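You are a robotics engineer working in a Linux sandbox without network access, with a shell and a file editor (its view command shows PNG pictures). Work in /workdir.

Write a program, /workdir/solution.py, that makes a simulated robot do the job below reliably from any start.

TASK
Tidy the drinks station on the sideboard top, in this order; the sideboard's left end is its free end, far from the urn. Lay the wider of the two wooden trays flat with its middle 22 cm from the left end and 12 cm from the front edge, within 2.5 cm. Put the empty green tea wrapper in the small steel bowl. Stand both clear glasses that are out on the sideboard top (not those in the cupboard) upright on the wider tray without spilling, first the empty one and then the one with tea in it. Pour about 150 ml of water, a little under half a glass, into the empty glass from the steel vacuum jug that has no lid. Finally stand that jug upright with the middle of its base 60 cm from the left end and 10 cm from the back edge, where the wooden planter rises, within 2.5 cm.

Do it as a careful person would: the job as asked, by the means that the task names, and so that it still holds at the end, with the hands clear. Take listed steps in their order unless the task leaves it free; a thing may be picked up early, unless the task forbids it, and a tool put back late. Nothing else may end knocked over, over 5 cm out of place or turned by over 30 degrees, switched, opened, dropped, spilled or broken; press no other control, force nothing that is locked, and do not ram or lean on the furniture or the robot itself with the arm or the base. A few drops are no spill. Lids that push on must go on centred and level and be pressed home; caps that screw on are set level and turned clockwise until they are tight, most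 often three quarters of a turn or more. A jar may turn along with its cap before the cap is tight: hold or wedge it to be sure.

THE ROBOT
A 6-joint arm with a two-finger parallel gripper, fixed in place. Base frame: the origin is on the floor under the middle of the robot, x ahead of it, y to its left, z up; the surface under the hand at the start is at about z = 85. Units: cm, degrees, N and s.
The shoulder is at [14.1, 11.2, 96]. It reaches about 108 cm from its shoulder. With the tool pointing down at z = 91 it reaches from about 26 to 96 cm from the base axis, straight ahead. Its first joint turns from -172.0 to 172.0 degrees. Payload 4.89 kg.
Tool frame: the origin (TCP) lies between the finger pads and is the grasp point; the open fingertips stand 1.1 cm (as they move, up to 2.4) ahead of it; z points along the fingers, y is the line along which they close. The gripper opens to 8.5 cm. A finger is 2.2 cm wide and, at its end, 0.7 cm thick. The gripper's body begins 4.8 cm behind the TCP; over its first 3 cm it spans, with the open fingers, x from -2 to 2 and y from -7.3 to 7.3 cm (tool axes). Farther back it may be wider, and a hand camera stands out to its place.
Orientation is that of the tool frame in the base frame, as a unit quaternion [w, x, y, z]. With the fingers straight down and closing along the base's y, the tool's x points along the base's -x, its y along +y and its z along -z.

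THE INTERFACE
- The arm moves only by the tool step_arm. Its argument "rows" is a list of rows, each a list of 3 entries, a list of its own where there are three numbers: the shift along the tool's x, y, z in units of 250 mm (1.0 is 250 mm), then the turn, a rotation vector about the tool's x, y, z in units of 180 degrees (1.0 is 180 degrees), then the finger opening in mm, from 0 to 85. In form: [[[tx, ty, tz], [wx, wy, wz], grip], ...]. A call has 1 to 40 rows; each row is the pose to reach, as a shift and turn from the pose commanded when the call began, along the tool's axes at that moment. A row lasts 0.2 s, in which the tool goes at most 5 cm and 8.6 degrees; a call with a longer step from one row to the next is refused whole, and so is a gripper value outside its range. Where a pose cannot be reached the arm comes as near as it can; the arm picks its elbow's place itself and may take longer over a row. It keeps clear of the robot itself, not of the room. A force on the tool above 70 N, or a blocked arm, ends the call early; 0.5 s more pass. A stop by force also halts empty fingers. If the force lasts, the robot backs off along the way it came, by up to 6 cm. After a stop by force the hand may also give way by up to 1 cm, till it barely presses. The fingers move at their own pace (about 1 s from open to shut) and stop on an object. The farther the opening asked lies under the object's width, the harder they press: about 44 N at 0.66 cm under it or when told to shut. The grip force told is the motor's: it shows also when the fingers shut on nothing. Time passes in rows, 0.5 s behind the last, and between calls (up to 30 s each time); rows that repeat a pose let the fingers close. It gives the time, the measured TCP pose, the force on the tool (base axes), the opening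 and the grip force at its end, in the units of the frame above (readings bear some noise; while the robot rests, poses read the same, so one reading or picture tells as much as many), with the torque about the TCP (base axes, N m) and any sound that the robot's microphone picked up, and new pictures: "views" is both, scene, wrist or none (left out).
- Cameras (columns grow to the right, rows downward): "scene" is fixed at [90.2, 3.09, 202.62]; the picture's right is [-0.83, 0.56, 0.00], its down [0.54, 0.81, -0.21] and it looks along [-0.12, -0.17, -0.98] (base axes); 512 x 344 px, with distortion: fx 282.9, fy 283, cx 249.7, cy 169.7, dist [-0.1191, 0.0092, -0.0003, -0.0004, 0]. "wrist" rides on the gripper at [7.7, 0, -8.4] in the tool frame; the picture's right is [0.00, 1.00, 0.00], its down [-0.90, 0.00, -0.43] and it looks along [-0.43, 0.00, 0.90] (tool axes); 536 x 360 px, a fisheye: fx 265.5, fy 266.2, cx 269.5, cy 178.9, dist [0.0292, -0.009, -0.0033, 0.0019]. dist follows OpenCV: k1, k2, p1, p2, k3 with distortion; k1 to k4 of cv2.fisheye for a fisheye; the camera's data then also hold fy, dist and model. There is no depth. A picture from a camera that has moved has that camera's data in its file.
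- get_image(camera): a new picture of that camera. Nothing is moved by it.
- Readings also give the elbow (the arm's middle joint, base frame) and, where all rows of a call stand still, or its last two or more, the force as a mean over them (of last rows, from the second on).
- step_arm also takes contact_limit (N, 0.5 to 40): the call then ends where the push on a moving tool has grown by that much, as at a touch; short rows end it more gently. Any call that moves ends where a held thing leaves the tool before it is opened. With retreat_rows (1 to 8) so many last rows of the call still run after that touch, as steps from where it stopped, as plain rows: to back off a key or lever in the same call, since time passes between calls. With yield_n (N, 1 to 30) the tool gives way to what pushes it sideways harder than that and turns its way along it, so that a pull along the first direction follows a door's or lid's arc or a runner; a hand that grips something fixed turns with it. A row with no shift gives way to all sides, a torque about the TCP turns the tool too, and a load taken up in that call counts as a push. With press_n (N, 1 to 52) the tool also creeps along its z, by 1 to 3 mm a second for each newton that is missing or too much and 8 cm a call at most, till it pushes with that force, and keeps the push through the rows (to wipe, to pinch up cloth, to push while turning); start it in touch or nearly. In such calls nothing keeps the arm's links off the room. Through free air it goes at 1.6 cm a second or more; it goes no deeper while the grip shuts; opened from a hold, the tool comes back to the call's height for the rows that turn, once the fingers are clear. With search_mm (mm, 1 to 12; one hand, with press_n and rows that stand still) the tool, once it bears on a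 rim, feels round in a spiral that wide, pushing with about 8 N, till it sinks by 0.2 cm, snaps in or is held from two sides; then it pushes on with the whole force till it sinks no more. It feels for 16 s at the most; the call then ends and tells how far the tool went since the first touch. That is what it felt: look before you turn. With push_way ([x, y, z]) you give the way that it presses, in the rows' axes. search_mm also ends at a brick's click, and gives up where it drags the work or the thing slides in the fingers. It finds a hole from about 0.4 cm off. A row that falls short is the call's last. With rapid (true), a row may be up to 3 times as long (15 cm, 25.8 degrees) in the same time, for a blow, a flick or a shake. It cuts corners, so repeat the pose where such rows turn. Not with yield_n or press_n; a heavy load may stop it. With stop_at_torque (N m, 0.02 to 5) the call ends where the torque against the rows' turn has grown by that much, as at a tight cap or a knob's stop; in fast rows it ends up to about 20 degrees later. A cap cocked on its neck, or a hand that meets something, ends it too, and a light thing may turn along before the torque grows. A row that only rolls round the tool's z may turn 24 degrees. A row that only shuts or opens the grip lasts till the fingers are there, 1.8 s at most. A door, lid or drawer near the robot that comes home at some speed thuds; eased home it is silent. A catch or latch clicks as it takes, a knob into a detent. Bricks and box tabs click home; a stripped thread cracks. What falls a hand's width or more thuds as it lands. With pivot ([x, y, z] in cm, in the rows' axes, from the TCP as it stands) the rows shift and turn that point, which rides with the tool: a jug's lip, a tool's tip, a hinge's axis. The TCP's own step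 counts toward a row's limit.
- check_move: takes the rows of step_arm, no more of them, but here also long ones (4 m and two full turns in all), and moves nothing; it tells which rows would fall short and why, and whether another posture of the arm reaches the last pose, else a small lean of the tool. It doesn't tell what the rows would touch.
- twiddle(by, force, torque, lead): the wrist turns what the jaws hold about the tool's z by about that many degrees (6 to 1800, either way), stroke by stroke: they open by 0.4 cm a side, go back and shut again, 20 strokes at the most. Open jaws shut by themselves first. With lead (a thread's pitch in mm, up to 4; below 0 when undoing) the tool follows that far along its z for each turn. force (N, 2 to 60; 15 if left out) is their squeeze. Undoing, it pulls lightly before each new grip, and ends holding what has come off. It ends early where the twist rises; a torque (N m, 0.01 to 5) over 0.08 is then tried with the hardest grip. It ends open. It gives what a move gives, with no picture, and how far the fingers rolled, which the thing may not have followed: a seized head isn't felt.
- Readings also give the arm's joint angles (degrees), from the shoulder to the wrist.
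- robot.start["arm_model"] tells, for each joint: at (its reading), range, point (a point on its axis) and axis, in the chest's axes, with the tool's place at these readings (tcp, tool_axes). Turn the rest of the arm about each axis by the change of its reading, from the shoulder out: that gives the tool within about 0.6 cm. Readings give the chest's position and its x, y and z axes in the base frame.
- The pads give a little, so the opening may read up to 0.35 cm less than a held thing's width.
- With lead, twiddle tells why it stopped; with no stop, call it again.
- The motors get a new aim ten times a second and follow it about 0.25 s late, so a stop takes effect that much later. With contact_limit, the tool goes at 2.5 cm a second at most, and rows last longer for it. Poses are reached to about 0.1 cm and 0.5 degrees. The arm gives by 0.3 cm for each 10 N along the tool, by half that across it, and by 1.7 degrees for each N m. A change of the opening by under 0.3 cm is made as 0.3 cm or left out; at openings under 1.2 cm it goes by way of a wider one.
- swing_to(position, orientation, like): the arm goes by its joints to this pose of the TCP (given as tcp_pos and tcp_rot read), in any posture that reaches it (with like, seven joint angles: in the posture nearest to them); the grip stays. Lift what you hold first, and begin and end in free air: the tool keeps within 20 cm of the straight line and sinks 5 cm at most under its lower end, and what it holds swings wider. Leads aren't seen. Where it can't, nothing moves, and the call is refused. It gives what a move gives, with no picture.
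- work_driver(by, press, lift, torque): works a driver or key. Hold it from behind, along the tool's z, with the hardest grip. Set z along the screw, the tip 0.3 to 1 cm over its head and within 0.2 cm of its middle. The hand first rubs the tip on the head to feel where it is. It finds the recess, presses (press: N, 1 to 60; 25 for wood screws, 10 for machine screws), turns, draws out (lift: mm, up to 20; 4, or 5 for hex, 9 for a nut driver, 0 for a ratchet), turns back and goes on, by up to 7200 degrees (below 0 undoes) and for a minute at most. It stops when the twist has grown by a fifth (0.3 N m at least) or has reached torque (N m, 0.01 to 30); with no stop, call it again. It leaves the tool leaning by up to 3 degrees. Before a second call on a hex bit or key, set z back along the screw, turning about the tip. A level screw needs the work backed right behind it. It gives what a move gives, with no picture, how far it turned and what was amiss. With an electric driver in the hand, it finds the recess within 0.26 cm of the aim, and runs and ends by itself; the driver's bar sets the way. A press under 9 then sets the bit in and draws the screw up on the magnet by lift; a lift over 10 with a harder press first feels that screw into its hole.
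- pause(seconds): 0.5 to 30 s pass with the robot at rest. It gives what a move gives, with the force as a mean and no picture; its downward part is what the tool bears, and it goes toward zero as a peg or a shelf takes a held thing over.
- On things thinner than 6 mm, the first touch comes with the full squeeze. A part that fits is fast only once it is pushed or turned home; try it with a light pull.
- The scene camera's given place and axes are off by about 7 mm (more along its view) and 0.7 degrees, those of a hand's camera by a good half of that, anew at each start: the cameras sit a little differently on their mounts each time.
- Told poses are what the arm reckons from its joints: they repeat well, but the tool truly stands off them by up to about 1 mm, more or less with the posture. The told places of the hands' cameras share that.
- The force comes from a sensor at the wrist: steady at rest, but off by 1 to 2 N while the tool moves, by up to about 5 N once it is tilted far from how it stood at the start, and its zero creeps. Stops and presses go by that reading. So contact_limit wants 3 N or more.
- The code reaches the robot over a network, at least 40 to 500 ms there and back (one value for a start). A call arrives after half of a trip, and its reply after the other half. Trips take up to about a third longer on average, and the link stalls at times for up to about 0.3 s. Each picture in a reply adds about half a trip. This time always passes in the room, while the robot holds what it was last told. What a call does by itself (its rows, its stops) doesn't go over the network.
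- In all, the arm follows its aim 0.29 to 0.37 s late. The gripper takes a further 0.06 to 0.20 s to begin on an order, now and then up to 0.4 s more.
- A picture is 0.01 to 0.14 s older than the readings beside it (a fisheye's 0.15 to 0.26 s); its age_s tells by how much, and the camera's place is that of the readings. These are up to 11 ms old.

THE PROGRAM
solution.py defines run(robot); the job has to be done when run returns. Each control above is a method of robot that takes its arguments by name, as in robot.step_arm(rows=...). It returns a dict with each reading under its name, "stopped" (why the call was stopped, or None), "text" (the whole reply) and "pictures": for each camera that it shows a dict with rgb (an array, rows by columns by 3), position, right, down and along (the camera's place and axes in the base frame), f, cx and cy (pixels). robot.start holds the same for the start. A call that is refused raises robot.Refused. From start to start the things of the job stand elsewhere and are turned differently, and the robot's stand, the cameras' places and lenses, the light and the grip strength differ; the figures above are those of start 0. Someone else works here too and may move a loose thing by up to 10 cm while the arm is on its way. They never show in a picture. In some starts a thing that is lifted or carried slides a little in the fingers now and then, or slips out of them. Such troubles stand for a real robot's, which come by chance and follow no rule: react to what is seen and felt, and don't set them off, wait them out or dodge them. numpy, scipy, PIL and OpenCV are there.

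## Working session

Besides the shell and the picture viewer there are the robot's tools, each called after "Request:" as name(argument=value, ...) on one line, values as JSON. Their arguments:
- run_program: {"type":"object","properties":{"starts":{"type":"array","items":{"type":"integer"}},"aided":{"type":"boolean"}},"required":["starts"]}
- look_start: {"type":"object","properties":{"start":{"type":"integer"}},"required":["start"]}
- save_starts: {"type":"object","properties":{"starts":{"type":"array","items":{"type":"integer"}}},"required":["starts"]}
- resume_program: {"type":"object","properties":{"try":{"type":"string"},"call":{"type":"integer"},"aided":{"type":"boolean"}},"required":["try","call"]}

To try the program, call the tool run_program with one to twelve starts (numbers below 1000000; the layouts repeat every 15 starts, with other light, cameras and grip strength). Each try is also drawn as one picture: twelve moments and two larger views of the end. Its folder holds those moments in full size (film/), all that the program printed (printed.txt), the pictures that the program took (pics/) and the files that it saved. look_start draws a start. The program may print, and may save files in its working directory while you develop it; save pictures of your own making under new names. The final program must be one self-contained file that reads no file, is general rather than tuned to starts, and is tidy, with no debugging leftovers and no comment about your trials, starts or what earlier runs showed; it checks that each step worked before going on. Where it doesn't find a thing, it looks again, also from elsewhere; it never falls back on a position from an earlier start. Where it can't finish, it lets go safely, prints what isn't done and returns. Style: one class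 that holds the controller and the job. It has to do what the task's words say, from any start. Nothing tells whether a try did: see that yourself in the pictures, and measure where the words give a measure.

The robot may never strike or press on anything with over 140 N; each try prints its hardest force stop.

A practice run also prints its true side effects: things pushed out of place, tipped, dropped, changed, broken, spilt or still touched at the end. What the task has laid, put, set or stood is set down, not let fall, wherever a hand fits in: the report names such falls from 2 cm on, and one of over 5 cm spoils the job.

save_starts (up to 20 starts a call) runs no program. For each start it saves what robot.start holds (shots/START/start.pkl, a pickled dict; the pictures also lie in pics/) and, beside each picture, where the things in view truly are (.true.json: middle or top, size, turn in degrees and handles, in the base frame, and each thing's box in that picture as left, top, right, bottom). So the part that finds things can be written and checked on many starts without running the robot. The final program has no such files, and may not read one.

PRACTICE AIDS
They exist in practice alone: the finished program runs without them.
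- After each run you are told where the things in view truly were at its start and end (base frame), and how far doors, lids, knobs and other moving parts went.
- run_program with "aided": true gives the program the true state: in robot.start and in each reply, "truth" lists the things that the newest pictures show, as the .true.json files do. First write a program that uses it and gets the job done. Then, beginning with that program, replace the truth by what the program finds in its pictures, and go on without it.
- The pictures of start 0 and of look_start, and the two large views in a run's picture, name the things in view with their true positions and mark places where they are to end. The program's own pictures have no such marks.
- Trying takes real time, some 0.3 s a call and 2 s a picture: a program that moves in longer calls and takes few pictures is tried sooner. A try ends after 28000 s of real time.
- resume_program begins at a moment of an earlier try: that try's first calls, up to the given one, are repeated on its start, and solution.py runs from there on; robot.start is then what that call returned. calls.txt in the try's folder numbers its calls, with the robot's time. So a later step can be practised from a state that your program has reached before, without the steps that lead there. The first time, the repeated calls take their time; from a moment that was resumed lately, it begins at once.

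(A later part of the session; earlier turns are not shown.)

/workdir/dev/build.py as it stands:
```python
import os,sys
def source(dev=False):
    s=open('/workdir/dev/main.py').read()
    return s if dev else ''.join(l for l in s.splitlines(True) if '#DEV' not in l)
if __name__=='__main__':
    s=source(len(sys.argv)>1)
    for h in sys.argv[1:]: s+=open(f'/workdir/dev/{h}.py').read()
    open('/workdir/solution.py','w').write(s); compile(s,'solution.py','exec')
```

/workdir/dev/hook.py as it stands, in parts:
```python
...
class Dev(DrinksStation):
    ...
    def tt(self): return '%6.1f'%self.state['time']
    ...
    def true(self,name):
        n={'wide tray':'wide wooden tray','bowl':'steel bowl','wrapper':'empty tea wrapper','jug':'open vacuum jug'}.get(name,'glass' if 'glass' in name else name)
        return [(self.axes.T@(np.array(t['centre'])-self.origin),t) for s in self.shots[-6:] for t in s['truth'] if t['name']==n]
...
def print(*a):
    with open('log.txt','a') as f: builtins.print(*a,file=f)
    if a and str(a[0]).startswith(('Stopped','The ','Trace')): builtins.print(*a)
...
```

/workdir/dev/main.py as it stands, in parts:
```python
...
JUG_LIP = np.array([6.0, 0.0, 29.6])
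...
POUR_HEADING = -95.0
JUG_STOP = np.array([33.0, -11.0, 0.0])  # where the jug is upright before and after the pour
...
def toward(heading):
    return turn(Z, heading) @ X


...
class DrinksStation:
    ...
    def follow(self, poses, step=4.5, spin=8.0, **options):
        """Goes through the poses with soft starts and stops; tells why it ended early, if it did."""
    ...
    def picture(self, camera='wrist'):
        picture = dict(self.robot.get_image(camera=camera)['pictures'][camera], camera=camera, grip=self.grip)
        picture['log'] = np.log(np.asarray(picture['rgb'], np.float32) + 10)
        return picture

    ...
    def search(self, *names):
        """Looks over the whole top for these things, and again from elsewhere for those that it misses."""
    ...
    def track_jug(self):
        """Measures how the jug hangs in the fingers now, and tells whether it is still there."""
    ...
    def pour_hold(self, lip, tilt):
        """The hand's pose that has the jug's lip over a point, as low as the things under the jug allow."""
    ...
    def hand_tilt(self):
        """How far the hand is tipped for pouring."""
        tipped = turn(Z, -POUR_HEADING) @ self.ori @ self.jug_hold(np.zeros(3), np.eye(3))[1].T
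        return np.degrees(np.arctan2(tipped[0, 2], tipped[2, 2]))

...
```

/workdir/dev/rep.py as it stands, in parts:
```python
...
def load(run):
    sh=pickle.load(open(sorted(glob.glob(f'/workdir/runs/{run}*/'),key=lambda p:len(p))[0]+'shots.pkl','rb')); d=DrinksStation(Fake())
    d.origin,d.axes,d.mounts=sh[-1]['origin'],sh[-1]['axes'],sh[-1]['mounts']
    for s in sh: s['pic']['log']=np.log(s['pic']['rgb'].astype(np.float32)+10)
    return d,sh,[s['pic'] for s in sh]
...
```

```bash
cd /workdir && sed -n 760,1090p dev/main.py
```

```text
            turned = ori @ turn(best[3:], 1)
            base, ori, moved = base + ori @ (pivot + best[:3]) - turned @ pivot, turned, moved + best
        return base, ori, match.max() / len(edges)

    def see_jug(self, pictures, place, *headings):
        """Notes the standing jug's place and spout heading, refined from guesses, if the pictures bear one out."""
        fits = [self.fit_jug(pictures, place, turn(Z, heading), np.zeros(3), (1.0, 1.0, 0.01, 0.01, 0.01, 8))
                for heading in headings]
        base, ori, match = max(fits, key=lambda fit: fit[2])
        if match < 0.8:
            return False
        self.places['jug'], self.headings['jug'] = base * [1, 1, 0], np.degrees(np.arctan2(ori[1, 0], ori[0, 0]))
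        return True

    def see_mouths(self, picture):
        """How much each place at the height of a jug's rim looks like an open mouth: grey, in a dark round rim."""
        image, seen, cells = self.from_above(picture, (10, 82, -116, 10), JUG_HEIGHT, 3)
        light = image.max(2) - np.median(image.max(2)[seen])
        colour = np.ptp(ndimage.gaussian_filter(image, (1, 1, 0)), axis=2)
        grey = np.clip((0.45 - colour) / 0.2, 0, 1) * np.clip((0.35 - light) / 0.2, 0, 1)
        slope = np.array([ndimage.gaussian_filter(light, 1.2, order) for order in ((1, 0), (0, 1))])
        slope /= np.sqrt((slope ** 2).sum(0) + 0.05 ** 2)
        ring = 3 * circle(48)
        score = (self.along_outline([grey * seen], np.vstack([1.2 * ring, 2.5 * ring, 3.5 * ring]), [1.0])
                 * self.along_outline([np.clip(-2 * light, 0, 1) * seen], 4.3 * ring, [1.0])
                 * self.along_outline(slope * seen, 4.9 * ring, circle(48).T[:2]))
        score[(cells[..., 0] > 73) | (cells[..., 1] > 0) | (apart(cells, self.pos) < 14)] = 0
        return score, cells

    def handle_guesses(self, pictures, place):
        """The spout headings with which the handle of a jug standing there would lie on the darkest streaks."""
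        headings = np.arange(-180, 180, 3)
        light = np.array([self.colours(pictures, place + JUG_HANDLE @ turn(Z, h).T).mean() for h in headings])
        dips = np.flatnonzero(light == ndimage.minimum_filter1d(light, 15, mode='wrap'))
        return headings[dips[light[dips].argsort()[:3]]]

    def find_jug(self):
        """Finds the jug without a lid by its mouth from above, then takes its measure from the side."""
        self.fingers(85)
        for y in (-35, -70, -15):
            self.rise(25)
            self.move([14, y, 30], hand())
            above = self.picture('scene')
            score, cells = self.see_mouths(above)
            if score.max() < 0.25:
                continue
            place = np.r_[cells[0, 0, :2] + self.summit(score) / 3, 0]
            pictures = [above] + [self.look(min(place[0] - back, 45), place[1] - aside, 35, heading, lean)
                                  for back, aside, heading, lean in ((29, 2, 5, 35), (25, 17, 35, 38))]
            for _ in range(2):
                if not self.see_jug(pictures, place, *self.handle_guesses(pictures, place)):
                    break
                place = self.places['jug']
            else:
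                return
        raise RuntimeError('the jug without a lid is not found')

    @staticmethod
    def jug_hold(base, ori):
        """The hand's pose on the jug's handle, one finger inside the loop, coming from the side and above."""
        tool = ori @ turn(Y, -6) @ hand(90, 50)
        return base + ori @ JUG_GRASP - 0.4 * tool[:, 2], tool

    def weigh(self, seconds):
        """The mean upward force on the tool over a rest."""
        self.state = self.robot.pause(seconds=seconds)
        return self.state['mean force'][2]

    def take_jug(self):
        """Takes the jug by its handle, lifts it a little and weighs it."""
        for _ in range(5):
            self.find_jug()
            self.fingers(36)
            for back in (17, 9):
                expected = self.places['jug']
                pos, ori = self.jug_hold(expected, turn(Z, self.headings['jug']))
                if back > 10:
                    self.move(pos - back * ori[:, 2] + 6 * Z, ori)
                if (self.feel(pos - back * ori[:, 2], limit=5, step=0.6)
                        or not self.see_jug([self.picture(), self.picture('scene')], expected, self.headings['jug'])
                        or apart(self.places['jug'], expected) > 1.2):
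                    break
            else:
                base, upright = self.places['jug'], turn(Z, self.headings['jug'])
                pos, ori = self.jug_hold(base, upright)
                self.move(pos - 8 * ori[:, 2], ori)
                if not self.feel(pos, limit=6, step=0.6):
                    self.unloaded = self.weigh(0.5)
                    if 0.9 < self.fingers(0) < 2.6:
                        self.holding = 'jug'
                        self.jug_in_hand = (base - self.pos) @ self.ori, self.ori.T @ upright
                        self.follow([(self.pos + 2.2 * Z, self.ori)], step=0.8)
                        self.jug_weight = self.unloaded - self.weigh(0.5)
                        if self.jug_weight > 4 and self.track_jug():
                            return
            self.release_jug()
        raise RuntimeError('the jug cannot be taken by its handle')

    def jug_pose(self, pos=None, ori=None):
        """The held jug's base and axes, with the hand where it is or at another pose."""
        pos, ori = (self.pos, self.ori) if pos is None else (pos, ori)
        return pos + ori @ self.jug_in_hand[0], ori @ self.jug_in_hand[1]

    def track_jug(self):
        """Measures how the jug hangs in the fingers now, and tells whether it is still there."""
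        if self.state['grip_width'] < 0.6:
            return False
        pictures = [self.picture(), self.picture('scene')]
        base, ori, match = self.fit_jug(pictures, *self.jug_pose(), JUG_GRASP, (0.15, 0.3, 0.4, 2.5, 3.5, 4))
        if match > 0.6:
            self.jug_in_hand = (base - self.pos) @ self.ori, self.ori.T @ ori
        return True

    def level_hold(self, base, heading):
        """The hand's pose that holds the jug upright with its base there."""
        ori = self.jug_hold(base, turn(Z, heading))[1]
        axis = ori @ self.jug_in_hand[1][:, 2]
        ori = turn(np.cross(axis, Z), np.degrees(1)) @ ori
        return base - ori @ self.jug_in_hand[0], ori

    def carry_jug(self, goal, heading):
        """Carries the jug upright and low to a place; tells whether it is still in the hand there."""
        base, ori = self.jug_pose()
        first = np.degrees(np.arctan2(-self.ori[0, 2], self.ori[1, 2]))
        path = self.route(base, goal, 7.0, ignore=['jug']) + 0.6 * Z
        headings = first + (heading - first) * np.clip(np.linspace(-0.1, 1.2, len(path)), 0, 1)
        stopped = self.follow([self.level_hold(*pose) for pose in zip(path, headings)], step=2.4, spin=5)
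        return not stopped and self.track_jug()

    def release_jug(self):
        """Lowers the jug until the top bears it, opens the fingers and draws them out of the handle."""
        if self.holding and self.state['grip_width'] > 0.6:
            base = self.jug_pose()[0]
            heading = np.degrees(np.arctan2(-self.ori[0, 2], self.ori[1, 2]))
            self.follow([self.level_hold(base, heading)], step=1, spin=3)
            self.feel(self.pos - (base[2] + 1.5) * Z, limit=4, step=0.15)
            for _ in range(8):
                if self.weigh(0.5) > self.unloaded - 3:
                    break
                self.send([(self.pos - 0.2 * Z, self.ori)])
        self.fingers(36)
        self.holding = None
        self.move(self.pos - 12 * self.ori[:, 2], step=1.5)
        self.rise(33)
        self.move([min(self.pos[0], 42), min(self.pos[1], -12), 33])

    def pour_hold(self, lip, tilt):
        """The hand's pose that has the jug's lip over a point, as low as the things under the jug allow."""
        ori = self.jug_hold(lip, turn(Z, POUR_HEADING) @ turn(Y, tilt))[1]
        base, axes = self.jug_pose(np.zeros(3), ori)
        pos = (lip - base - axes @ JUG_LIP) * [1, 1, 0]
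        levels = np.linspace(0, JUG_HEIGHT, 31)
        rings = [circle(24) * np.interp(level, JUG_LEVELS, JUG_RADII) + level * Z for level in levels]
        skin = pos + base + np.vstack(rings + [JUG_LIP]) @ axes.T
        ground = np.where(skin[:, 1] < 2, np.where(skin[:, 0] < 24, TRAY_HEIGHT, 0), -8.0)
        for name in ('empty glass', 'tea glass'):
            ground[apart(skin, self.places[name]) < GLASS_RIM + 1.2] = GLASS_HEIGHT + TRAY_FLOOR
        return pos + ((ground - skin[:, 2]).max() + 1.5) * Z, ori

    def swing_jug(self, stations):
        """Takes the jug through stations of (lip's place, tilt); it has to arrive."""
        poses = [self.pour_hold(a[0] + share * (b[0] - a[0]), a[1] + share * (b[1] - a[1]))
                 for a, b in zip(stations, stations[1:]) for share in np.linspace(0, 1, 7)[1:]]
        heights = np.array([pos[2] for pos, _ in poses])
        lifts = np.r_[(ndimage.maximum_filter1d(heights, 3) - heights)[:-1], 0]
        stopped = self.follow([(pos + lift * Z, ori) for (pos, ori), lift in zip(poses, lifts)], step=2.4, spin=4)
        if stopped:
            raise RuntimeError(f'the jug did not get through ({stopped})')

    def pour_water(self, amount):
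        """Brings the jug's lip over the empty glass from the free end, pours, and rights the jug again."""
        if self.depth is None:
            self.find_back_edge()
        way, doubted = toward(POUR_HEADING), None
        for _ in range(5):
            if not self.glass_stands('empty glass'):
                self.stand_glass('empty glass')
            glass = self.places['empty glass']
            self.take_jug()
            if self.carry_jug(JUG_STOP, POUR_HEADING):
                stations = [(JUG_STOP + JUG_LIP[0] * way, 0), (glass - 10 * way + 13 * X, 25), (glass - 7 * way, 45)]
                self.swing_jug(stations)
                try:
                    if self.still_there('empty glass', self.picture('scene'), doubted):
                        self.dose(glass - 2 * way, amount)
                        return
                    doubted = glass
                finally:
                    if self.state['grip_width'] > 0.6:
                        base, ori = self.jug_pose()
                        self.swing_jug([(base + ori @ JUG_LIP, self.hand_tilt())] + stations[::-1])
            self.release_jug()
        raise RuntimeError('the jug does not get to the glass')

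    def hand_tilt(self):
        """How far the hand is tipped for pouring."""
        tipped = turn(Z, -POUR_HEADING) @ self.ori @ self.jug_hold(np.zeros(3), np.eye(3))[1].T
        return np.degrees(np.arctan2(tipped[0, 2], tipped[2, 2]))

    def tip_jug(self, lip, tilt):
        stopped = self.follow([self.pour_hold(lip, tilt)], step=2.4, spin=4)
        if stopped:
            raise RuntimeError(f'the jug did not get through ({stopped})')

    def gauge(self):
        """The time, and the held jug's lightness in ml: by the force, and by the torque at the wrist sensor."""
        force = self.weigh(1.0)
        lever = WRIST_SENSOR * self.axes @ self.ori[:, 2]
        torque = (self.state['ft_torque'] + np.cross(lever, self.state['ft_force'])) @ self.axes @ toward(POUR_HEADING)
        return self.state['time'], ML_PER_NEWTON * force, ML_PER_NEWTON_METRE * torque

    def dose(self, lip, amount):
        """Tips the jug step by step and counts the weight that it loses, until the glass has its share.

        The force is exact within a rest, but its zero jumps with every move. So the flow during a move is
        taken from the rates before and after it, and a Kalman step corrects that by the coarser torque."""
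        for tilt in (56.0, 66.0):
            self.track_jug()
            self.tip_jug(lip, tilt)
        dry_torques = []
        poured, doubt, rate, until = 0.0, 0.0, 0.0, self.state['time']
        while tilt < 120:
            readings, tracked = [self.gauge()], False
            while True:
                readings.append(self.gauge())
                times, forces, torques = np.array(readings).T
                loss = forces - forces[0]
                first, now = (max(0, np.polyfit(times[part], loss[part], 1)[0]) for part in (np.s_[:3], np.s_[-3:]))
                unseen = (times[0] - until) * (0.43 * rate + 0.75 * first)
                by_torque = np.mean(torques - loss) - np.mean(dry_torques[-6:] or torques - loss)
                variance = doubt + (5 + 0.4 * unseen) ** 2
                gain = variance / (variance + 11 ** 2)
                total = (1 - gain) * (poured + unseen) + gain * by_torque + loss[-1]
                self.note(tilt, total, now)  #DEV
                if total + 1.6 * now > amount - 2:
                    self.tip_jug(lip, tilt - 12)
                    return
                if now < 5:
                    if tracked:
                        break
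                    if not self.track_jug():
                        raise RuntimeError('the jug has slipped out of the fingers')
                    tracked = True
            until = times[-1]
            if loss[-1] > 7 or total > 30:
                poured, doubt, rate = total, variance * (1 - gain), now
                tilt += np.clip((amount - poured) / 80, 0.5, 1.2)
            else:
                poured, doubt, rate = 0.0, 0.0, 0.0
                dry_torques.append(torques.mean())
                tilt += 4 if tilt < 80 else 1.7
            self.tip_jug(lip, tilt)
        raise RuntimeError('the jug gives too little water')

    def stand_jug(self):
        """Stands the jug at its place before the planter and checks it there."""
        goal = np.array([self.depth - JUG_FROM_BACK, -JUG_FROM_LEFT, 0])
        for _ in range(4):
            if not self.holding:
                self.take_jug()
            if self.track_jug() and self.carry_jug(goal + [-3, 9, 0], -90):
                self.follow([self.level_hold(goal + 1.8 * Z, -90)], step=1.2, spin=3)
                self.track_jug()
                self.follow([self.level_hold(goal + 1.4 * Z, -90)], step=1.2, spin=3)
            self.release_jug()
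            self.find_jug()
            if apart(self.places['jug'], goal) < 1.6:
                return
        raise RuntimeError('the jug does not come to stand at its place')

    def find_back_edge(self):
        """Measures the top's depth: the planter's redder wood begins at the back edge."""
        pictures = []
        for y in (-40, -55, -28):
            pictures.append(self.look(45, y, 27, 0, 22))
            depths, redness = self.profile(pictures, (58, 88, -62, -24), 0, np.array([1, -1, 0]))
            rise = np.nan_to_num(np.convolve(redness, np.repeat([1, -1], 6) / 6, 'valid'))
            if rise.max() > 0.06:
                self.depth = np.interp(self.summit(rise[None])[1] + 5.5, np.arange(len(depths)), depths)
                return
        raise RuntimeError('the back edge is not in view')

    # ---------------------------------------------------------------- ending

    def see_water(self):
        """The ml in the glass that was empty, by where the pale surface's far edge lies against the wood."""
        base = self.places['empty glass']
        self.rise(28)
        self.move([base[0] + 5, base[1] + 10, 28], hand())
        picture = self.look(base[0] + 5, base[1] + 19, 22, -90, 25)
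        self.move([base[0] + 5, base[1] + 10, 28], hand())
        far = circle(60)[circle(60)[:, 1] < -0.5]
        levels = np.arange(0.5, 7.5, 0.1)
        arcs = [base + far * np.interp(level, GLASS_LEVELS, GLASS_RADII) + level * Z for level in levels]
        pale = [np.exp(self.colours([picture], arc).mean(0) @ [-1, 0, 1]) for arc in arcs]
        edge = -ndimage.gaussian_filter1d(pale, 1.5, order=1)
        self.note_edge(edge)  #DEV
        if edge.max() < 0.025:
            return 0.0
        return np.interp(levels[0] + 0.1 * self.summit(edge[None])[1], GLASS_LEVELS, GLASS_ML)

    def check_station(self):
        """Looks whether all still holds, and puts right what it can."""
        for name in ('empty glass', 'tea glass'):
            if not self.glass_stands(name):
                self.stand_glass(name)
        if apart(self.places['wide tray'], TRAY_GOAL) > 2.2:
            raise RuntimeError('the tray has left its place')
        water = self.see_water()
        if 30 < water < 0.75 * POUR_ML:
            self.pour_water(POUR_ML - water)
            self.stand_jug()
            water = self.see_water()
        print(f'The glass holds about {water:.0f} ml of water.')
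        if abs(water - POUR_ML) > 0.25 * POUR_ML:
            raise RuntimeError('that is not the amount asked for')

    def let_go(self):
        """Sets down whatever is still held and takes the hand away."""
        if self.holding and 'glass' in self.holding:
            self.release_glass()
        elif self.holding == 'jug':
            self.release_jug()
        self.rise(30)
        self.fingers(85)


def run(robot):
    DrinksStation(robot).run()
```

```bash
cd /workdir && ls; ls -d runs/* 2>/dev/null | tail -5; cat dev/hook.py; cat dev/rep.py; cat dev/sum.py
```

```text
dev
pics
runs
shots
solution.py
start0
tmp
runs/020_start24
runs/020_start25
runs/020_start26
runs/020_start27
runs/020_start28


import pickle, traceback, time
np.set_printoptions(precision=2, suppress=True, linewidth=170)
class Dev(DrinksStation):
    shots=[]; step=''
    def tt(self): return '%6.1f'%self.state['time']
    def picture(self,camera='wrist'):
        r=self.robot.get_image(camera=camera); p=dict(r['pictures'][camera],camera=camera,grip=self.grip)
        self.truth=r.get('truth') or []
        self.shots.append(dict(pic=dict(p),truth=self.truth,origin=self.origin,axes=self.axes,mounts=self.mounts,pos=self.pos,ori=self.ori,t=self.state['time'],holding=self.holding,held=self.jug_in_hand))
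        p['log']=np.log(np.asarray(p['rgb'],np.float32)+10); p['n']=len(self.shots)-1
        return p
    def true(self,name):
        n={'wide tray':'wide wooden tray','bowl':'steel bowl','wrapper':'empty tea wrapper','jug':'open vacuum jug'}.get(name,'glass' if 'glass' in name else name)
        return [(self.axes.T@(np.array(t['centre'])-self.origin),t) for s in self.shots[-6:] for t in s['truth'] if t['name']==n]
    def see(self,name,pictures,box):
        ok=super().see(name,pictures,box); T=self.true(name); e=''
        if ok and T:
            c,t=min(T,key=lambda c:apart(c[0],self.places[name])); e='err %.2f'%apart(c,self.places[name])+(' TILT %s'%t['tilt'] if t.get('tilt') else '')
        print(self.tt(),'see',name,pictures[0]['n'],len(pictures),self.places[name][:2] if ok else 'MISSED',round(self.headings.get(name,0)),e)
        return ok
    def send(self,poses,grips=None,**o):
        s=super().send(poses,grips,**o)
        if s: print(self.tt(),'   stop',self.pos,'w',self.state['grip_width'],'F',self.state['ft_force'],s[:55])
        return s
    def calibrate(self,*a):
        ok=super().calibrate(*a); print('calib',ok,self.mounts); return ok
    def find_sideboard(self):
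        super().find_sideboard(); T=[t for t in self.robot.start.get('truth',[]) if t['name']=='sideboard top']
        print('origin',self.origin,'slant %.2f'%np.degrees(self.axes[1,0]),self.origin[:2]-np.array(T[0]['top'][:2])-[-37.4,98.5] if T else '')
    def fingers(self,o):
        w=super().fingers(o)
        if o==0: print(self.tt(),'shut',w,self.state['grip_force'])
        return w
    def fit_jug(self,pics,*a):
        t=time.process_time(); b,o,m=super().fit_jug(pics,*a); T=self.true('jug'); e=''
        if T:
            c,tr=T[-1]; h=self.axes.T@(np.array(tr['handles'][0])-self.origin) if 'handles' in tr else c*np.nan
            e='errC %s errH %s true tilt %s'%(b+o@[-2.23,0,14.9]-c,b+o@[-10.45,0,21]-h,tr['tilt'])
        print(self.tt(),'jug',[p['n'] for p in pics],b,'hd %.0f tilt %.1f m %.2f'%(np.degrees(np.arctan2(-o[0,1],o[1,1])),np.degrees(np.arccos(o[2,2])),m),e)
        return b,o,m
    def take_jug(self):
        super().take_jug(); print(self.tt(),'WEIGHT %.2f'%self.jug_weight,self.state['grip_width'])
    def find_back_edge(self):
        super().find_back_edge(); print('depth %.2f'%self.depth)
    def note(self,tilt,total,now):
        b,o=self.jug_pose(); print(self.tt(),'POUR hand %.1f jug %.1f total %.1f rate %.1f'%(tilt,np.degrees(np.arccos(o[2,2])),total,now),'lip',b+o@JUG_LIP-self.places['empty glass']*[1,1,0])
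    def weigh(self,s):
        r=super().weigh(s); st=self.state
        with open('weigh.txt','a') as f: builtins.print(st['time']-s/2,s,r,self.hand_tilt(),*st['ft_torque'],*st['ft_force'],*self.ori[:,2],st['grip_width'],file=f)
        if 'ound' in st['text'] or 'hear' in st['text']: print('TEXT',st['text'])
        return r
    def note_edge(self,e): print(self.tt(),'EDGE %.3f'%e.max(),len(self.shots)-1)
    def still_there(self,name,p,doubted):
        r=super().still_there(name,p,doubted)
        if not r: print(self.tt(),'NOT THERE',name,p['n'])
        return r
import builtins
def print(*a):
    with open('log.txt','a') as f: builtins.print(*a,file=f)
    if a and str(a[0]).startswith(('Stopped','The ','Trace')): builtins.print(*a)
def run(robot):
    d=Dev(robot)
    try: d.run()
    except Exception: print(traceback.format_exc())
    print('end',d.tt())
    pickle.dump(d.shots,open('shots.pkl','wb'))
import pickle,glob,sys,numpy as np,cv2,time
np.set_printoptions(precision=2, suppress=True, linewidth=170)
exec(open('/workdir/dev/build.py').read().split('if __name__')[0]); exec(source())
class Fake: start={}; Refused=KeyError
def load(run):
    sh=pickle.load(open(sorted(glob.glob(f'/workdir/runs/{run}*/'),key=lambda p:len(p))[0]+'shots.pkl','rb')); d=DrinksStation(Fake())
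    d.origin,d.axes,d.mounts=sh[-1]['origin'],sh[-1]['axes'],sh[-1]['mounts']
    for s in sh: s['pic']['log']=np.log(s['pic']['rgb'].astype(np.float32)+10)
    return d,sh,[s['pic'] for s in sh]
def true(d,s,name): return [d.axes.T@(np.array(t['centre'])-d.origin) for t in s['truth'] if t['name']==name]
def gam(im,g=0.7): return (255*(np.clip(im[:,:,::-1],0,255)/255.)**g).astype(np.uint8)
def mont(ims,cols=3,scale=1.0,out='/workdir/tmp/m.png'):
    h,w=ims[0].shape[:2]; o=[cv2.resize(i,(int(w*scale),int(h*scale)),interpolation=cv2.INTER_CUBIC) for i in ims]
    while len(o)%cols: o.append(o[0]*0)
    cv2.imwrite(out,np.vstack([np.hstack(o[i:i+cols]) for i in range(0,len(o),cols)]))
def lab(im,t): im=im.copy(); cv2.putText(im,str(t),(5,18),0,0.55,(0,255,255),1); return im
if __name__=='__main__':
    d,sh,P=load(sys.argv[1]); mont([lab(gam(P[int(i)]['rgb']),i) for i in sys.argv[2].split(',')],int(sys.argv[3]) if len(sys.argv)>3 else 3,float(sys.argv[4]) if len(sys.argv)>4 else 1)
"""short digest of dev logs"""
import sys,glob,re,numpy as np
for run in sys.argv[1:]:
  for f in sorted(glob.glob(f'/workdir/runs/{run}*/log.txt')):
    L=open(f).read().splitlines(); print('==',f.split('/')[-2],L[-1])
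    pours={}; je=[]
    for l in L:
        m=re.search(r'POUR hand (\S+) jug (\S+) total (\S+) rate (\S+)',l)
        if m: pours[m[1]]=(float(m[2]),float(m[3]),float(m[4])); continue
        if ' jug [' in l:
            m=re.search(r'errC \[(.*?)\]',l); mm=float(re.search(r' m (\S+)',l)[1])
            e=np.abs(np.array(m[1].split(),float)).max() if m else 0
            if e>0.9 or mm<0.9: print(re.sub(r'errH \[.*?\]','',l)[:140])
            continue
        if re.search(r'see.*err 0\.[0-5]',l) and 'TILT' not in l or 'narrow' in l and 'MISSED' not in l: continue
        if ' see ' in l and 'err' not in l and 'MISSED' not in l: continue
        if l.startswith(('calib True','depth 74','depth 73','origin','end','The drinks')): continue
        if 'stop [' in l and 'the force on the tool changed' in l: continue
        if re.search(r'shut (0\.[4-7]|1\.[3-6])',l): continue
        print(l[:150])
    print('  pour',' '.join('%s/%.0f:%.0f'%(k,v[0],v[1]) for k,v in pours.items() if abs(v[1])>9),'rate',list(pours.values())[-1][2] if pours else '')
```

```bash
cd /workdir && ls runs/020_start28 runs/020_start28/film; tail -22 runs/020_start28/log.txt | cut -c1-200; tail -12 runs/020_start28/calls.txt | cut -c1-260; python dev/rep.py 020_start28 55,56,57,58,59,60 3 0.9
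```

```text
runs/020_start28:
calls.txt
film
film.png
log.txt
pics
printed.txt
shots.pkl
solution.py
weigh.txt

runs/020_start28/film:
00_0s.png
01_18s.png
02_43s.png
03_54s.png
04_77s.png
05_100s.png
06_130s.png
07_166s.png
08_209s.png
09_240s.png
10_270s.png
11_294s.png
 212.8    stop [ 13.32 -33.08   8.36] w 0.5 F [-0.7, 0.2, -3.1] stopped in row 15: the force on the tool changed by as 
 223.3 see wide tray 41 3 [ 12.54 -21.98] -90 err 0.11
 223.3 see tea glass 41 3 [ 12.71 -28.45] 0 err 0.16
depth 74.80
 234.5 see wide tray 45 3 [ 12.58 -21.92] -90 err 0.17
 234.5 see empty glass 45 3 [ 12.49 -15.05] 0 err 0.13
 245.6 jug [48, 49, 50] [67.81 -8.56  0.  ] hd -13 tilt 0.0 m 1.21 errC [0.2  0.12 0.  ] errH [0.18 0.04 0.  ] true tilt 0
 245.6 jug [48, 49, 50] [67.74 -8.58  0.  ] hd 163 tilt 0.0 m 1.04 errC [ 4.43 -1.06  0.  ] errH [20.27 -5.44  0.  ] true tilt 0
 245.6 jug [48, 49, 50] [67.7  -8.57  0.  ] hd -152 tilt 0.0 m 1.03 errC [4.23 0.66 0.  ] errH [19.47  2.63  0.  ] true tilt 0
 245.6 jug [48, 49, 50] [67.78 -8.56  0.  ] hd -13 tilt 0.0 m 1.21 errC [0.18 0.12 0.  ] errH [0.16 0.03 0.  ] true tilt 0
 245.6 jug [48, 49, 50] [67.7  -8.58  0.  ] hd -152 tilt 0.0 m 1.02 errC [4.23 0.65 0.  ] errH [19.48  2.6   0.  ] true tilt 0
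 245.6 jug [48, 49, 50] [67.74 -8.58  0.  ] hd 164 tilt 0.0 m 1.05 errC [ 4.46 -1.    0.  ] errH [20.37 -5.13  0.  ] true tilt 0
 254.6 jug [51, 52] [67.72 -8.49  0.  ] hd -12 tilt 0.0 m 1.38 errC [0.11 0.16 0.  ] errH [ 0.07 -0.02  0.  ] true tilt 0
 258.8 jug [53, 54] [67.73 -8.45  0.  ] hd -12 tilt 0.0 m 1.46 errC [0.11 0.18 0.  ] errH [ 0.06 -0.09  0.  ] true tilt 0
 266.8 shut 1.48 30.8
 269.7 jug [55, 56] [65.26 -8.28  1.37] hd -13 tilt 6.7 m 1.52 errC [0.19 0.07 0.53] errH [ 0.13 -0.01  0.44] true tilt 7
 269.7 WEIGHT 10.88 1.76
 276.0 jug [57, 58] [ 33.17 -10.51   1.05] hd -101 tilt 1.7 m 1.40 errC [-0.04 -0.    0.61] errH [ 0.28 -0.11  0.64] true tilt 2
 281.6 jug [60, 61] [15.98 20.35  0.82] hd -98 tilt 56.9 m 0.48 errC [-5.89  4.67 -4.11] errH [ 0.33 -2.47 -0.05] true tilt 0
 283.9    stop [14.81  4.07 19.5 ] w 0.0 F [-0.8, 0.6, -1.4] stopped in row 6: the held thing left the tool; the com
Stopped: the jug did not get through (stopped in row 6: the held thing left the tool; the commanded pose is now the measured one). Not done: pouring the water; standing the jug in its place; the last 
end  294.0
164 276.1 s get_image
165 276.1 s get_image
166 281.6 s step_arm
167 281.6 s get_image
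168 281.7 s get_image
169 281.8 s get_image
170 283.9 s step_arm
171 285.8 s step_arm
172 289.1 s step_arm
173 290.4 s step_arm
174 291.9 s step_arm
175 294.0 s step_arm
```

View /workdir/tmp/m.png

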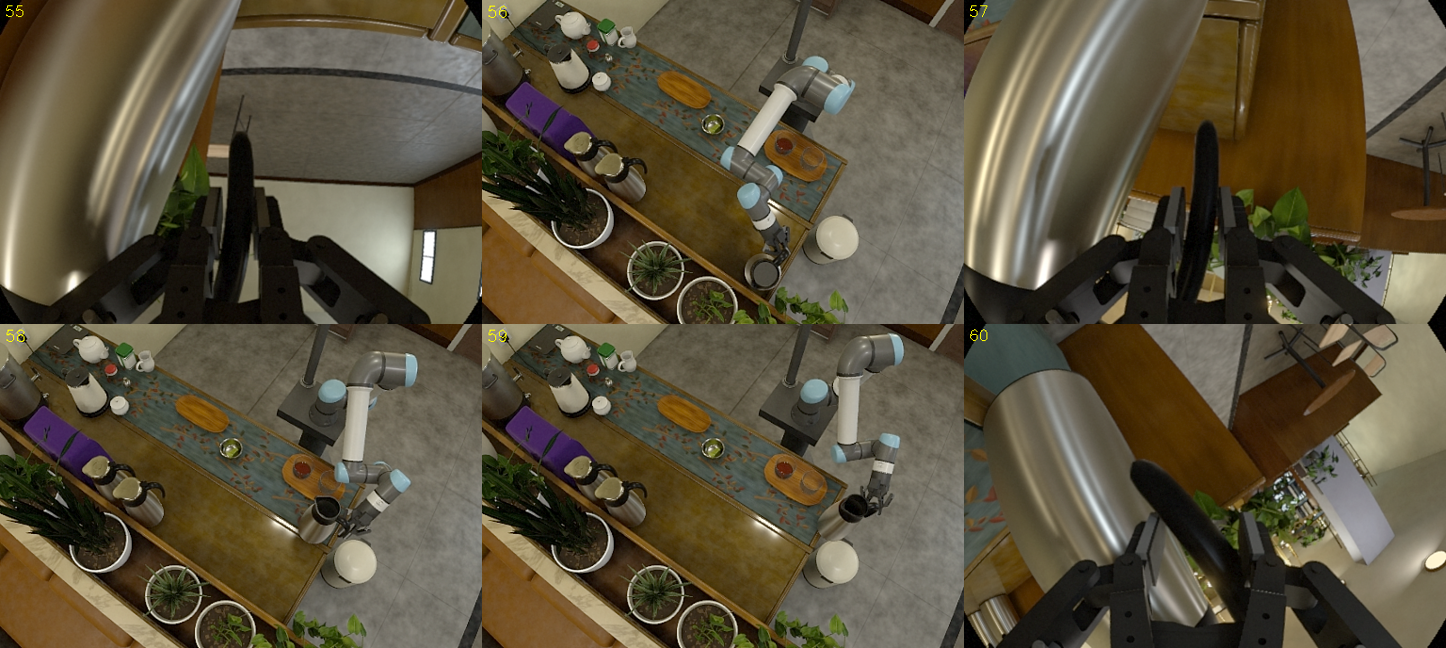

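```bash
cd /workdir && grep origin runs/020_start28/log.txt; cat runs/020_start28/printed.txt | cut -c1-400; python - <<'E'
exec(open('dev/rep.py').read().split("if __name__=='__main__':\n    d,")[0])
d,sh,P=load('020_start28')
for i in range(55,len(sh)):
    s=sh[i]; print(i,s['t'],s['pos'],[ (d.axes.T@(np.array(t['centre'])-d.origin),t.get('tilt'),t.get('turn'),t.get('size')) for t in s['truth'] if t['name']=='open vacuum jug'])
ims=[cv2.imread('runs/020_start28/film/%s.png'%n) for n in ('10_270s','11_294s')]
print(ims[0].shape)
ims=[cv2.resize(i,(800,int(800*i.shape[0]/i.shape[1]))) for i in ims]
cv2.imwrite('tmp/m.png',np.hstack(ims))
E
```

```text
origin [31.55 35.76 85.  ] slant 0.11 [ 0.05 -0.24]
Stopped: the jug did not get through (stopped in row 6: the held thing left the tool; the commanded pose is now the measured one). Not done: pouring the water; standing the jug in its place; the last check
55 269.7 [57.21 -6.62 20.39] [(array([64.63, -8.08, 15.9 ]), 7, None, [18.2, 13.3, 29.8])]
56 269.7 [57.21 -6.62 20.39] [(array([64.63, -8.08, 15.9 ]), 7, None, [18.2, 13.3, 29.8])]
57 276.0 [33.84 -0.63 19.95] [(array([33.43, -8.72, 15.4 ]), 2, None, [18.2, 13.3, 29.8])]
58 276.0 [33.84 -0.63 19.95] [(array([33.43, -8.72, 15.4 ]), 2, None, [18.2, 13.3, 29.8])]
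59 281.6 [15.5  10.49 19.72] [(array([21.46,  4.4 , 14.9 ]), 0, None, [18.2, 13.3, 29.8])]
60 281.6 [15.5  10.49 19.72] [(array([21.46,  4.4 , 14.9 ]), 0, None, [18.2, 13.3, 29.8])]
61 281.6 [15.5  10.49 19.72] [(array([21.46,  4.4 , 14.9 ]), 0, None, [18.2, 13.3, 29.8])]
(400, 640, 3)
```

View /workdir/tmp/m.png

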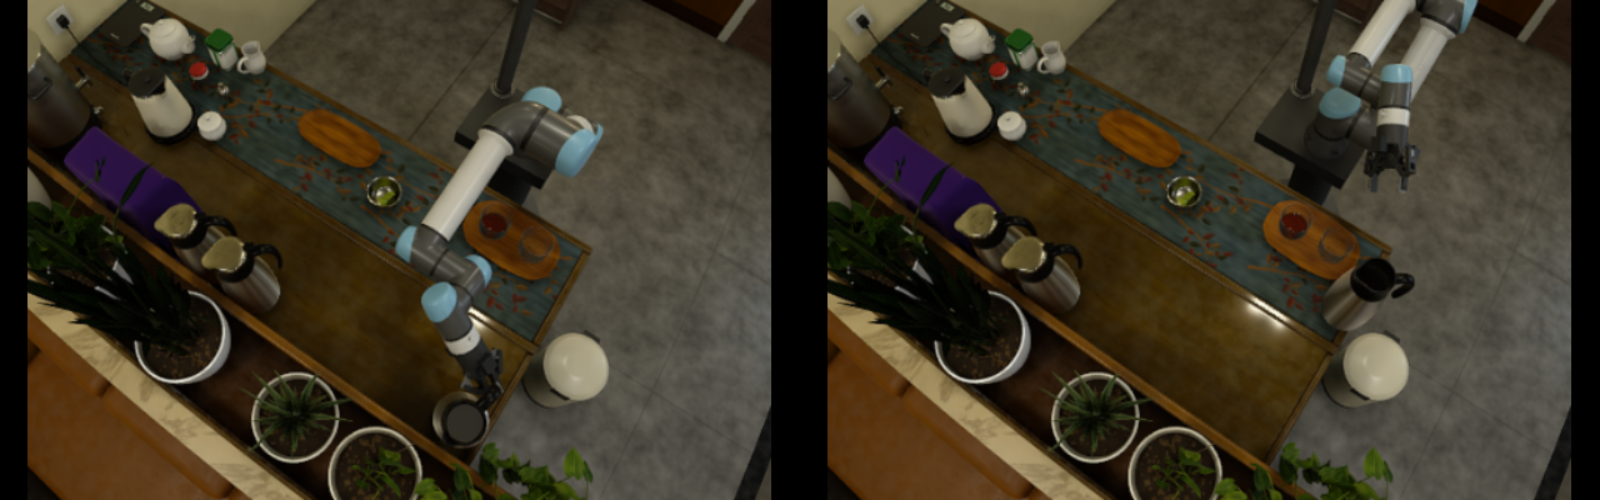

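```bash
cd /workdir && cat dev/exp.py; cat dev/build.py; sed -n 150,167p runs/020_start28/calls.txt
```

```text
def restore(d,run,t):
    sh=[s for s in pickle.load(open(f'/workdir/runs/{run}/shots.pkl','rb')) if s['t']<=t+0.05]; s=sh[-1]
    d.origin,d.axes,d.mounts,d.holding,d.jug_in_hand=s['origin'],s['axes'],s['mounts'],s['holding'],s['held']
    G=[d.axes.T@(np.array(x['centre'])-d.origin) for q in sh[-6:] for x in q['truth'] if x['name']=='glass']
    G.sort(key=lambda g:g[1]); d.places={'empty glass':G[-1]*[1,1,0]+.75*Z,'tea glass':G[0]*[1,1,0]+.75*Z,'wide tray':np.array([12.6,-22,0])}
    d.headings={'wide tray':90}; d.grip=0 if d.holding else 85; d.depth=74.7
def run(robot):
    d=Dev(robot); restore(d,'018_start8',robot.start['time']); lip=d.places['empty glass']-2*toward(POUR_HEADING)
    t0=d.hand_tilt(); print('tilt',t0)
    def rec(tag):
        f=d.weigh(1.0)[1]; s=d.state
        print(tag,'%.1f'%d.hand_tilt(),s['mean force'],s['ft_torque'],s['ft_force'])
    rec('start'); print(d.state['text']); print(d.state.keys())
    R=d.ori; p=d.pos
    def row(deg,n=1):
        w=d.ori.T@(turn(Z,POUR_HEADING)@Y)*deg/180
        d.state=robot.step_arm(rows=[[[0,0,0],(w*(i+1)/n).tolist(),0.0] for i in range(n)],views='none')
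    for i in range(6):
        row(-2); rec('B'); row(2); rec('A')
    for deg in (0.05,0.2,0.5):
        for i in range(6):
            row(-deg); rec('small %.2f'%deg)
    for i in range(4):
        row(0); rec('still')
    for i in range(5):
        row(-0.5,10); rec('slow')
import os,sys
def source(dev=False):
    s=open('/workdir/dev/main.py').read()
    return s if dev else ''.join(l for l in s.splitlines(True) if '#DEV' not in l)
if __name__=='__main__':
    s=source(len(sys.argv)>1)
    for h in sys.argv[1:]: s+=open(f'/workdir/dev/{h}.py').read()
    open('/workdir/solution.py','w').write(s); compile(s,'solution.py','exec')
150 254.6 s get_image
151 254.7 s get_image
152 258.8 s step_arm
153 258.8 s get_image
154 258.9 s get_image
155 259.9 s step_arm
156 263.9 s step_arm
157 264.9 s pause
158 266.8 s step_arm
159 268.6 s step_arm
160 269.7 s pause
161 269.7 s get_image
162 269.8 s get_image
163 276.0 s step_arm
164 276.1 s get_image
165 276.1 s get_image
166 281.6 s step_arm
167 281.6 s get_image
```

```bash
cd /workdir && cat > dev/exp.py <<'E'

def restore(d,run,t):
    sh=[s for s in pickle.load(open(f'/workdir/runs/{run}/shots.pkl','rb')) if s['t']<=t+0.05]; s=sh[-1]
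    d.origin,d.axes,d.mounts,d.holding,d.jug_in_hand=s['origin'],s['axes'],s['mounts'],s['holding'],s['held']
    G=[d.axes.T@(np.array(x['centre'])-d.origin) for q in sh[-6:] for x in q['truth'] if x['name']=='glass']
    G.sort(key=lambda g:g[1]); d.places={'empty glass':G[-1]*[1,1,0]+.75*Z,'tea glass':G[0]*[1,1,0]+.75*Z,'wide tray':np.array([12.6,-22,0])}
    d.headings={'wide tray':90}; d.grip=0 if d.holding else 85; d.depth=74.7
def run(robot):
    d=Dev(robot); restore(d,'020_start28',robot.start['time']); d.state=robot.pause(seconds=0.5)
    d.track_jug()
    way=toward(POUR_HEADING); glass=d.places['empty glass']
    stations = [(JUG_STOP + JUG_LIP[0] * way, 0), (glass - 10 * way + 13 * X, 25), (glass - 7 * way, 45)]
    poses = [d.pour_hold(a[0] + share * (b[0] - a[0]), a[1] + share * (b[1] - a[1]))
                 for a, b in zip(stations, stations[1:]) for share in np.linspace(0, 1, 7)[1:]]
    for p in poses:
        s=d.follow([p],step=2.4,spin=4)
        d.picture('scene'); c,t=d.true('jug')[-1]; st=d.state
        builtins.print(d.tt(),'hand %.0f'%d.hand_tilt(),d.pos,'jug',c,t['tilt'],'w',st['grip_width'],st['grip_force'],st['ft_force'],s)
    pickle.dump(d.shots,open('shots.pkl','wb'))
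E
python dev/build.py hook exp
```

```text
(no output)
```

Request:
resume_program(try="020_start28", call=165, aided=true)

```text
start 28: the program ran to its end; ended at 294 s after 27 calls; force stops 0; side effects: jug open tipped; spilled 313 ml or g; something was spilt; picture: runs/021_start28/film.png
truly, at the start (base frame, cm): wide wooden tray middle [90.4, 4.2, 85.9], turned -163.0 degrees; sideboard top top [68.9, -62.5, 85.0], turned -90.0 degrees; empty tea wrapper middle [43.7, -50.3, 86.1], its own corners [[40.7, -49.0, 86.1], [41.4, -54.1, 86.0], [48.3, -52.4, 86.0], [46.6, -45.9, 86.2]], 100% lying open; steel bowl middle [53.7, -25.6, 87.6], turned 57.0 degrees; glass middle [84.8, -42.4, 89.3], turned -90.0 degrees; glass middle [79.5, -27.6, 89.3], turned -99.0 degrees; open vacuum jug middle [97.0, 27.7, 99.9], turned 167.0 degrees; jug row's left end top [98.0, -24.5, 85.0], turned -90.0 degrees
truly, at the end (base frame, cm): wide wooden tray middle [44.1, 13.7, 85.9], turned -91.0 degrees; sideboard top top [68.9, -62.5, 85.0], turned -90.0 degrees; empty tea wrapper middle [53.6, -24.7, 86.7], its own corners [[51.4, -24.1, 86.2], [50.9, -26.3, 85.7], [55.8, -27.4, 88.0], [55.4, -23.4, 85.4]], 49% lying open; steel bowl middle [53.7, -25.6, 87.6], turned 57.0 degrees; glass middle [44.1, 20.6, 90.1], turned -53.0 degrees; glass middle [44.4, 7.2, 90.1], turned -72.0 degrees; open vacuum jug middle [75.3, 52.9, 31.1], turned -21.0 degrees; jug row's left end top [98.0, -24.5, 85.0], turned -90.0 degrees
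truly, parts that move: tea jug lid turns from 0 (shut) to 78 (open) degrees: -0 at the start, -0 to -0 on the way, -0 at the end; water jug lid turns from 0 (shut) to 78 (open) degrees: -0 at the start, -0 to -0 on the way, -0 at the end
 279.1 hand 5 [31.81  3.63 23.55] jug [30.44 -3.81 16.1 ] 7 w 1.84 30.9 [-2.3, -0.2, -11.3] None
 280.3 hand 7 [30.79  5.96 24.46] jug [29.65 -1.11 16.7 ] 9 w 1.84 31.0 [-1.3, -0.4, -11.1] None
 281.5 hand 12 [29.86  8.31 25.16] jug [28.75  1.89 16.8 ] 13 w 1.8 30.9 [-1.5, -0.4, -10.2] None
 282.6 hand 15 [28.75 10.44 24.28] jug [28.16  3.59 16.2 ] 10 w 1.58 30.6 [-0.6, -1.1, -2.7] None
 284.4 hand 20 [27.61 13.04 19.93] jug [27.76  4.49 14.6 ] 6 w 2.84 30.6 [-2.2, 9.8, 28.0] None
 285.9 hand 22 [26.79 14.4  18.64] jug [27.66  5.49 14.3 ] 11 w 3.46 30.6 [-1.6, 3.6, 26.7] None
 287.2 hand 30 [24.88 14.05 18.4 ] jug [27.06  5.39 14.3 ] 10 w 4.03 30.4 [3.0, 4.9, 21.6] None
 288.4 hand 32 [22.45 13.32 18.66] jug [26.06  5.19 14.4 ] 8 w 4.18 30.8 [4.9, 2.5, 17.1] None
 289.6 hand 34 [20.23 12.79 18.92] jug [24.76  5.1  14.5 ] 7 w 4.21 31.0 [5.8, 1.8, 18.4] None
 290.7 hand 37 [17.93 12.07 19.23] jug [23.26  4.9  14.6 ] 5 w 4.43 30.9 [8.8, 1.4, 26.0] None
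 292.8 hand 47 [15.34 11.4  17.24] jug [22.86  4.6  14.5 ] 7 w 0.0 22.9 [-2.1, 1.1, -0.3] stopped in row 2: the held thing left the tool; the commanded pose is now the measured one
 293.7 hand 46 [14.56 11.02 17.7 ] jug [ 39.98  15.27 -46.8 ] 82 w 0.0 23.0 [-0.6, 0.8, -0.7] stopped in row 1: the held thing left the tool; the commanded pose is now the measured one
```

```bash
cd /workdir && python - <<'E'
import glob,re,numpy as np
E=[]
for f in sorted(glob.glob('runs/020*/log.txt')):
    row=[]
    for l in open(f):
        m=re.search(r'jug \[(\d+), (\d+)\] \[(.*?)\] hd (\S+) tilt (\S+) m (\S+) errC \[(.*?)\].*true tilt (\S+)',l)
        if m and float(m[3].split()[2])!=0:
            row.append('%.0f/%s:%+.1f'%(float(m[5]),m[8],float(m[7].split()[2])))
    print(f[9:16],' '.join(row))
for s in (19,24,15):
    print(s,' | '.join(' '.join(re.search(r'(\S+) POUR hand (\S+) jug \S+ total (\S+) rate (\S+)',l).groups()) for l in open(f'runs/020_start{s}/log.txt') if 'POUR' in l and float(l.split()[3])>81))
E
grep -h "stop \[" runs/020_start19/log.txt | head -1; grep -o "stopped in row[^\"]*" -r runs/020_start19/printed.txt | head -2; ls runs | grep 020
```

```text
start14 
start15 8/7:+0.4 5/5:+0.5 46/44:+0.2 57/55:-0.0 68/65:-0.1 72/69:-0.2 78/73:-0.1 80/77:-0.3 82/81:-0.2 83/82:-0.2 84/84:-0.1 86/85:-0.1 87/87:-0.1 89/88:-0.1 90/90:-0.1 91/91:-0.1 4/4:+0.3 5/5:+0.6 4/4:+0.5
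start16 4/3:+0.7 4/3:+0.1 48/45:-0.3 59/57:-0.3 70/67:-0.2 74/71:-0.2 78/74:-0.2 81/78:-0.3 85/82:-0.3 87/84:-0.4 89/85:-0.3 89/87:-0.4 92/89:-0.3 93/90:-0.3 94/91:-0.4 3/2:+0.3 1/1:+0.4 2/1:+0.4
start17 8/7:-0.2 2/1:-0.2 47/45:-0.1 57/57:+0.1 67/66:+0.1 71/70:+0.0 75/74:+0.0 78/78:+0.1 82/82:-0.0 84/84:-0.0 85/85:+0.1 87/87:+0.0 88/88:+0.0 90/90:+0.1 2/3:+0.7 4/4:+0.6 3/2:+0.4
start18 0/0:-0.5 3/2:-0.6 47/45:-0.5 56/56:-0.1 66/66:+0.1 70/70:+0.1 74/73:+0.0 78/78:+0.1 82/81:-0.1 84/83:-0.1 85/85:-0.1 86/86:-0.0 88/88:-0.0 90/90:-0.0 91/91:-0.1 1/1:+0.5 1/1:+0.4 0/0:+0.2
start19 8/7:+0.4 5/4:+0.2 46/44:+0.3 56/55:+0.1 66/65:+0.0 69/69:+0.0 74/73:-0.1 77/77:-0.0 81/81:-0.1 83/82:+0.0 84/84:-0.0 86/86:-0.1 88/87:-0.1 89/89:-0.0 91/90:-0.1 91/91:-0.1 91/91:-0.1 5/4:-0.0 6/6:+0.1 1/1:+0.1
start21 8/8:+0.3 6/5:+0.3 58/44:+0.0 72/55:+0.7 77/65:+0.7 76/68:+0.3 76/70:+0.1 78/74:+0.2 79/77:+0.2 82/82:+0.1 83/83:+0.1 84/85:+0.2 85/85:+0.3 87/87:+0.2 89/89:+0.2 89/90:+0.2 5/4:+0.2 6/6:+0.4 2/2:+0.2
start24 8/7:+0.8 2/2:+0.6 47/45:+0.3 59/56:-0.2 70/66:-0.1 75/70:-0.1 79/74:-0.3 79/75:-0.3 82/79:-0.2 85/83:-0.2 87/85:-0.2 87/86:-0.2 88/88:-0.1 90/89:+0.0 90/91:+0.1 2/2:+0.3 2/2:+0.6 1/1:+0.6
start25 5/3:-0.1 4/2:-0.3 45/44:+0.1 56/56:+0.4 66/66:+0.3 70/70:+0.3 74/73:+0.1 78/77:+0.2 82/81:+0.1 83/83:+0.2 85/85:+0.1 86/86:+0.2 88/88:+0.1 89/90:+0.1 90/91:+0.2 2/1:+0.9 2/2:+0.7 3/0:+0.3
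start26 7/7:-0.2 5/3:-0.6 48/46:-0.1 58/57:-0.2 69/67:-0.1 70/68:-0.2 74/72:-0.1 78/76:-0.2 81/80:-0.1 85/84:-0.2 87/85:-0.2 88/87:-0.2 90/89:-0.2 91/90:-0.3 92/90:-0.2 5/3:+0.0 5/3:+0.1 1/1:+0.7
start27 8/7:+0.2 4/3:-0.0 45/44:+0.2 57/56:-0.0 65/65:+0.1 69/69:-0.0 73/73:+0.1 77/77:+0.1 81/81:+0.0 82/83:+0.0 84/85:+0.1 86/86:-0.0 87/88:-0.1 89/89:+0.1 90/91:+0.0 3/4:+0.5 2/4:+0.4 5/3:+0.3
start28 7/7:+0.5 2/2:+0.6 57/0:-4.1
19 303.7 82.0 -1.9 0.6 | 305.5 82.0 -4.5 0.0 | 309.5 83.7 -2.8 0.0 | 311.4 83.7 -0.9 0.3 | 315.4 85.4 -3.7 0.0 | 317.2 85.4 -4.3 0.0 | 321.3 87.1 2.7 3.2 | 323.1 87.1 1.1 1.2 | 327.1 88.8 11.5 4.8 | 328.9 88.8 4.6 1.1 | 333.1 90.5 7.1 5.4 | 334.7 90.5 14.1 4.6 | 336.5 90.5 18.1 3.0 | 340.6 91.7 63.1 10.8 | 342.1 91.7 80.7 10.5 | 343.7 91.7 90.3 7.9 | 345.2 91.7 95.1 4.3 | 347.1 91.7 98.5 2.1 | 351.1 92.3 106.6 2.7 | 352.9 92.3 115.3 3.7 | 356.9 92.8 136.8 2.0 | 358.8 92.8 143.9 2.4 | 362.8 93.3 174.8 8.2
24 310.4 83.2 -3.3 0.0 | 312.4 83.2 -2.9 0.0 | 316.6 84.9 0.8 1.9 | 318.6 84.9 0.2 0.8 | 323.6 86.6 -2.8 0.0 | 325.7 86.6 -4.9 0.0 | 329.8 88.3 5.3 0.6 | 331.8 88.3 1.3 0.0 | 336.0 90.0 29.3 9.6 | 337.6 90.0 30.3 6.4 | 339.1 90.0 37.0 3.9 | 341.1 90.0 48.0 5.0 | 345.2 91.2 97.4 12.8 | 346.8 91.2 114.3 11.2 | 348.4 91.2 119.2 6.1 | 350.0 91.2 125.3 3.8 | 352.1 91.2 133.8 4.4 | 356.3 91.7 152.4 1.3
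15 373.6 82.0 1.8 1.1 | 376.7 82.0 3.0 0.6 | 381.7 83.7 1.1 0.5 | 384.8 83.7 -2.4 0.0 | 389.8 85.4 -0.3 1.1 | 392.9 85.4 -1.6 0.2 | 398.8 87.1 -3.1 0.0 | 402.0 87.1 0.0 0.1 | 407.0 88.8 -2.9 0.0 | 410.1 88.8 -7.1 0.0 | 415.1 90.5 4.8 0.0 | 418.2 90.5 8.8 0.6 | 423.2 92.2 16.8 7.5 | 425.1 92.2 31.1 6.7 | 427.0 92.2 35.6 4.0 | 430.3 92.2 45.9 2.6 | 435.3 93.4 83.6 7.5 | 437.1 93.4 93.1 6.6 | 439.0 93.4 101.1 4.7 | 442.2 93.4 112.7 3.6 | 447.2 93.9 140.6 4.8
  49.8    stop [ 53.5  -32.04   1.89] w 8.52 F [0.3, -0.3, 1.3] stopped in row 10: the force on the tool changed by as 
020_start14
020_start15
020_start16
020_start17
020_start18
020_start19
020_start21
020_start24
020_start25
020_start26
020_start27
020_start28
```

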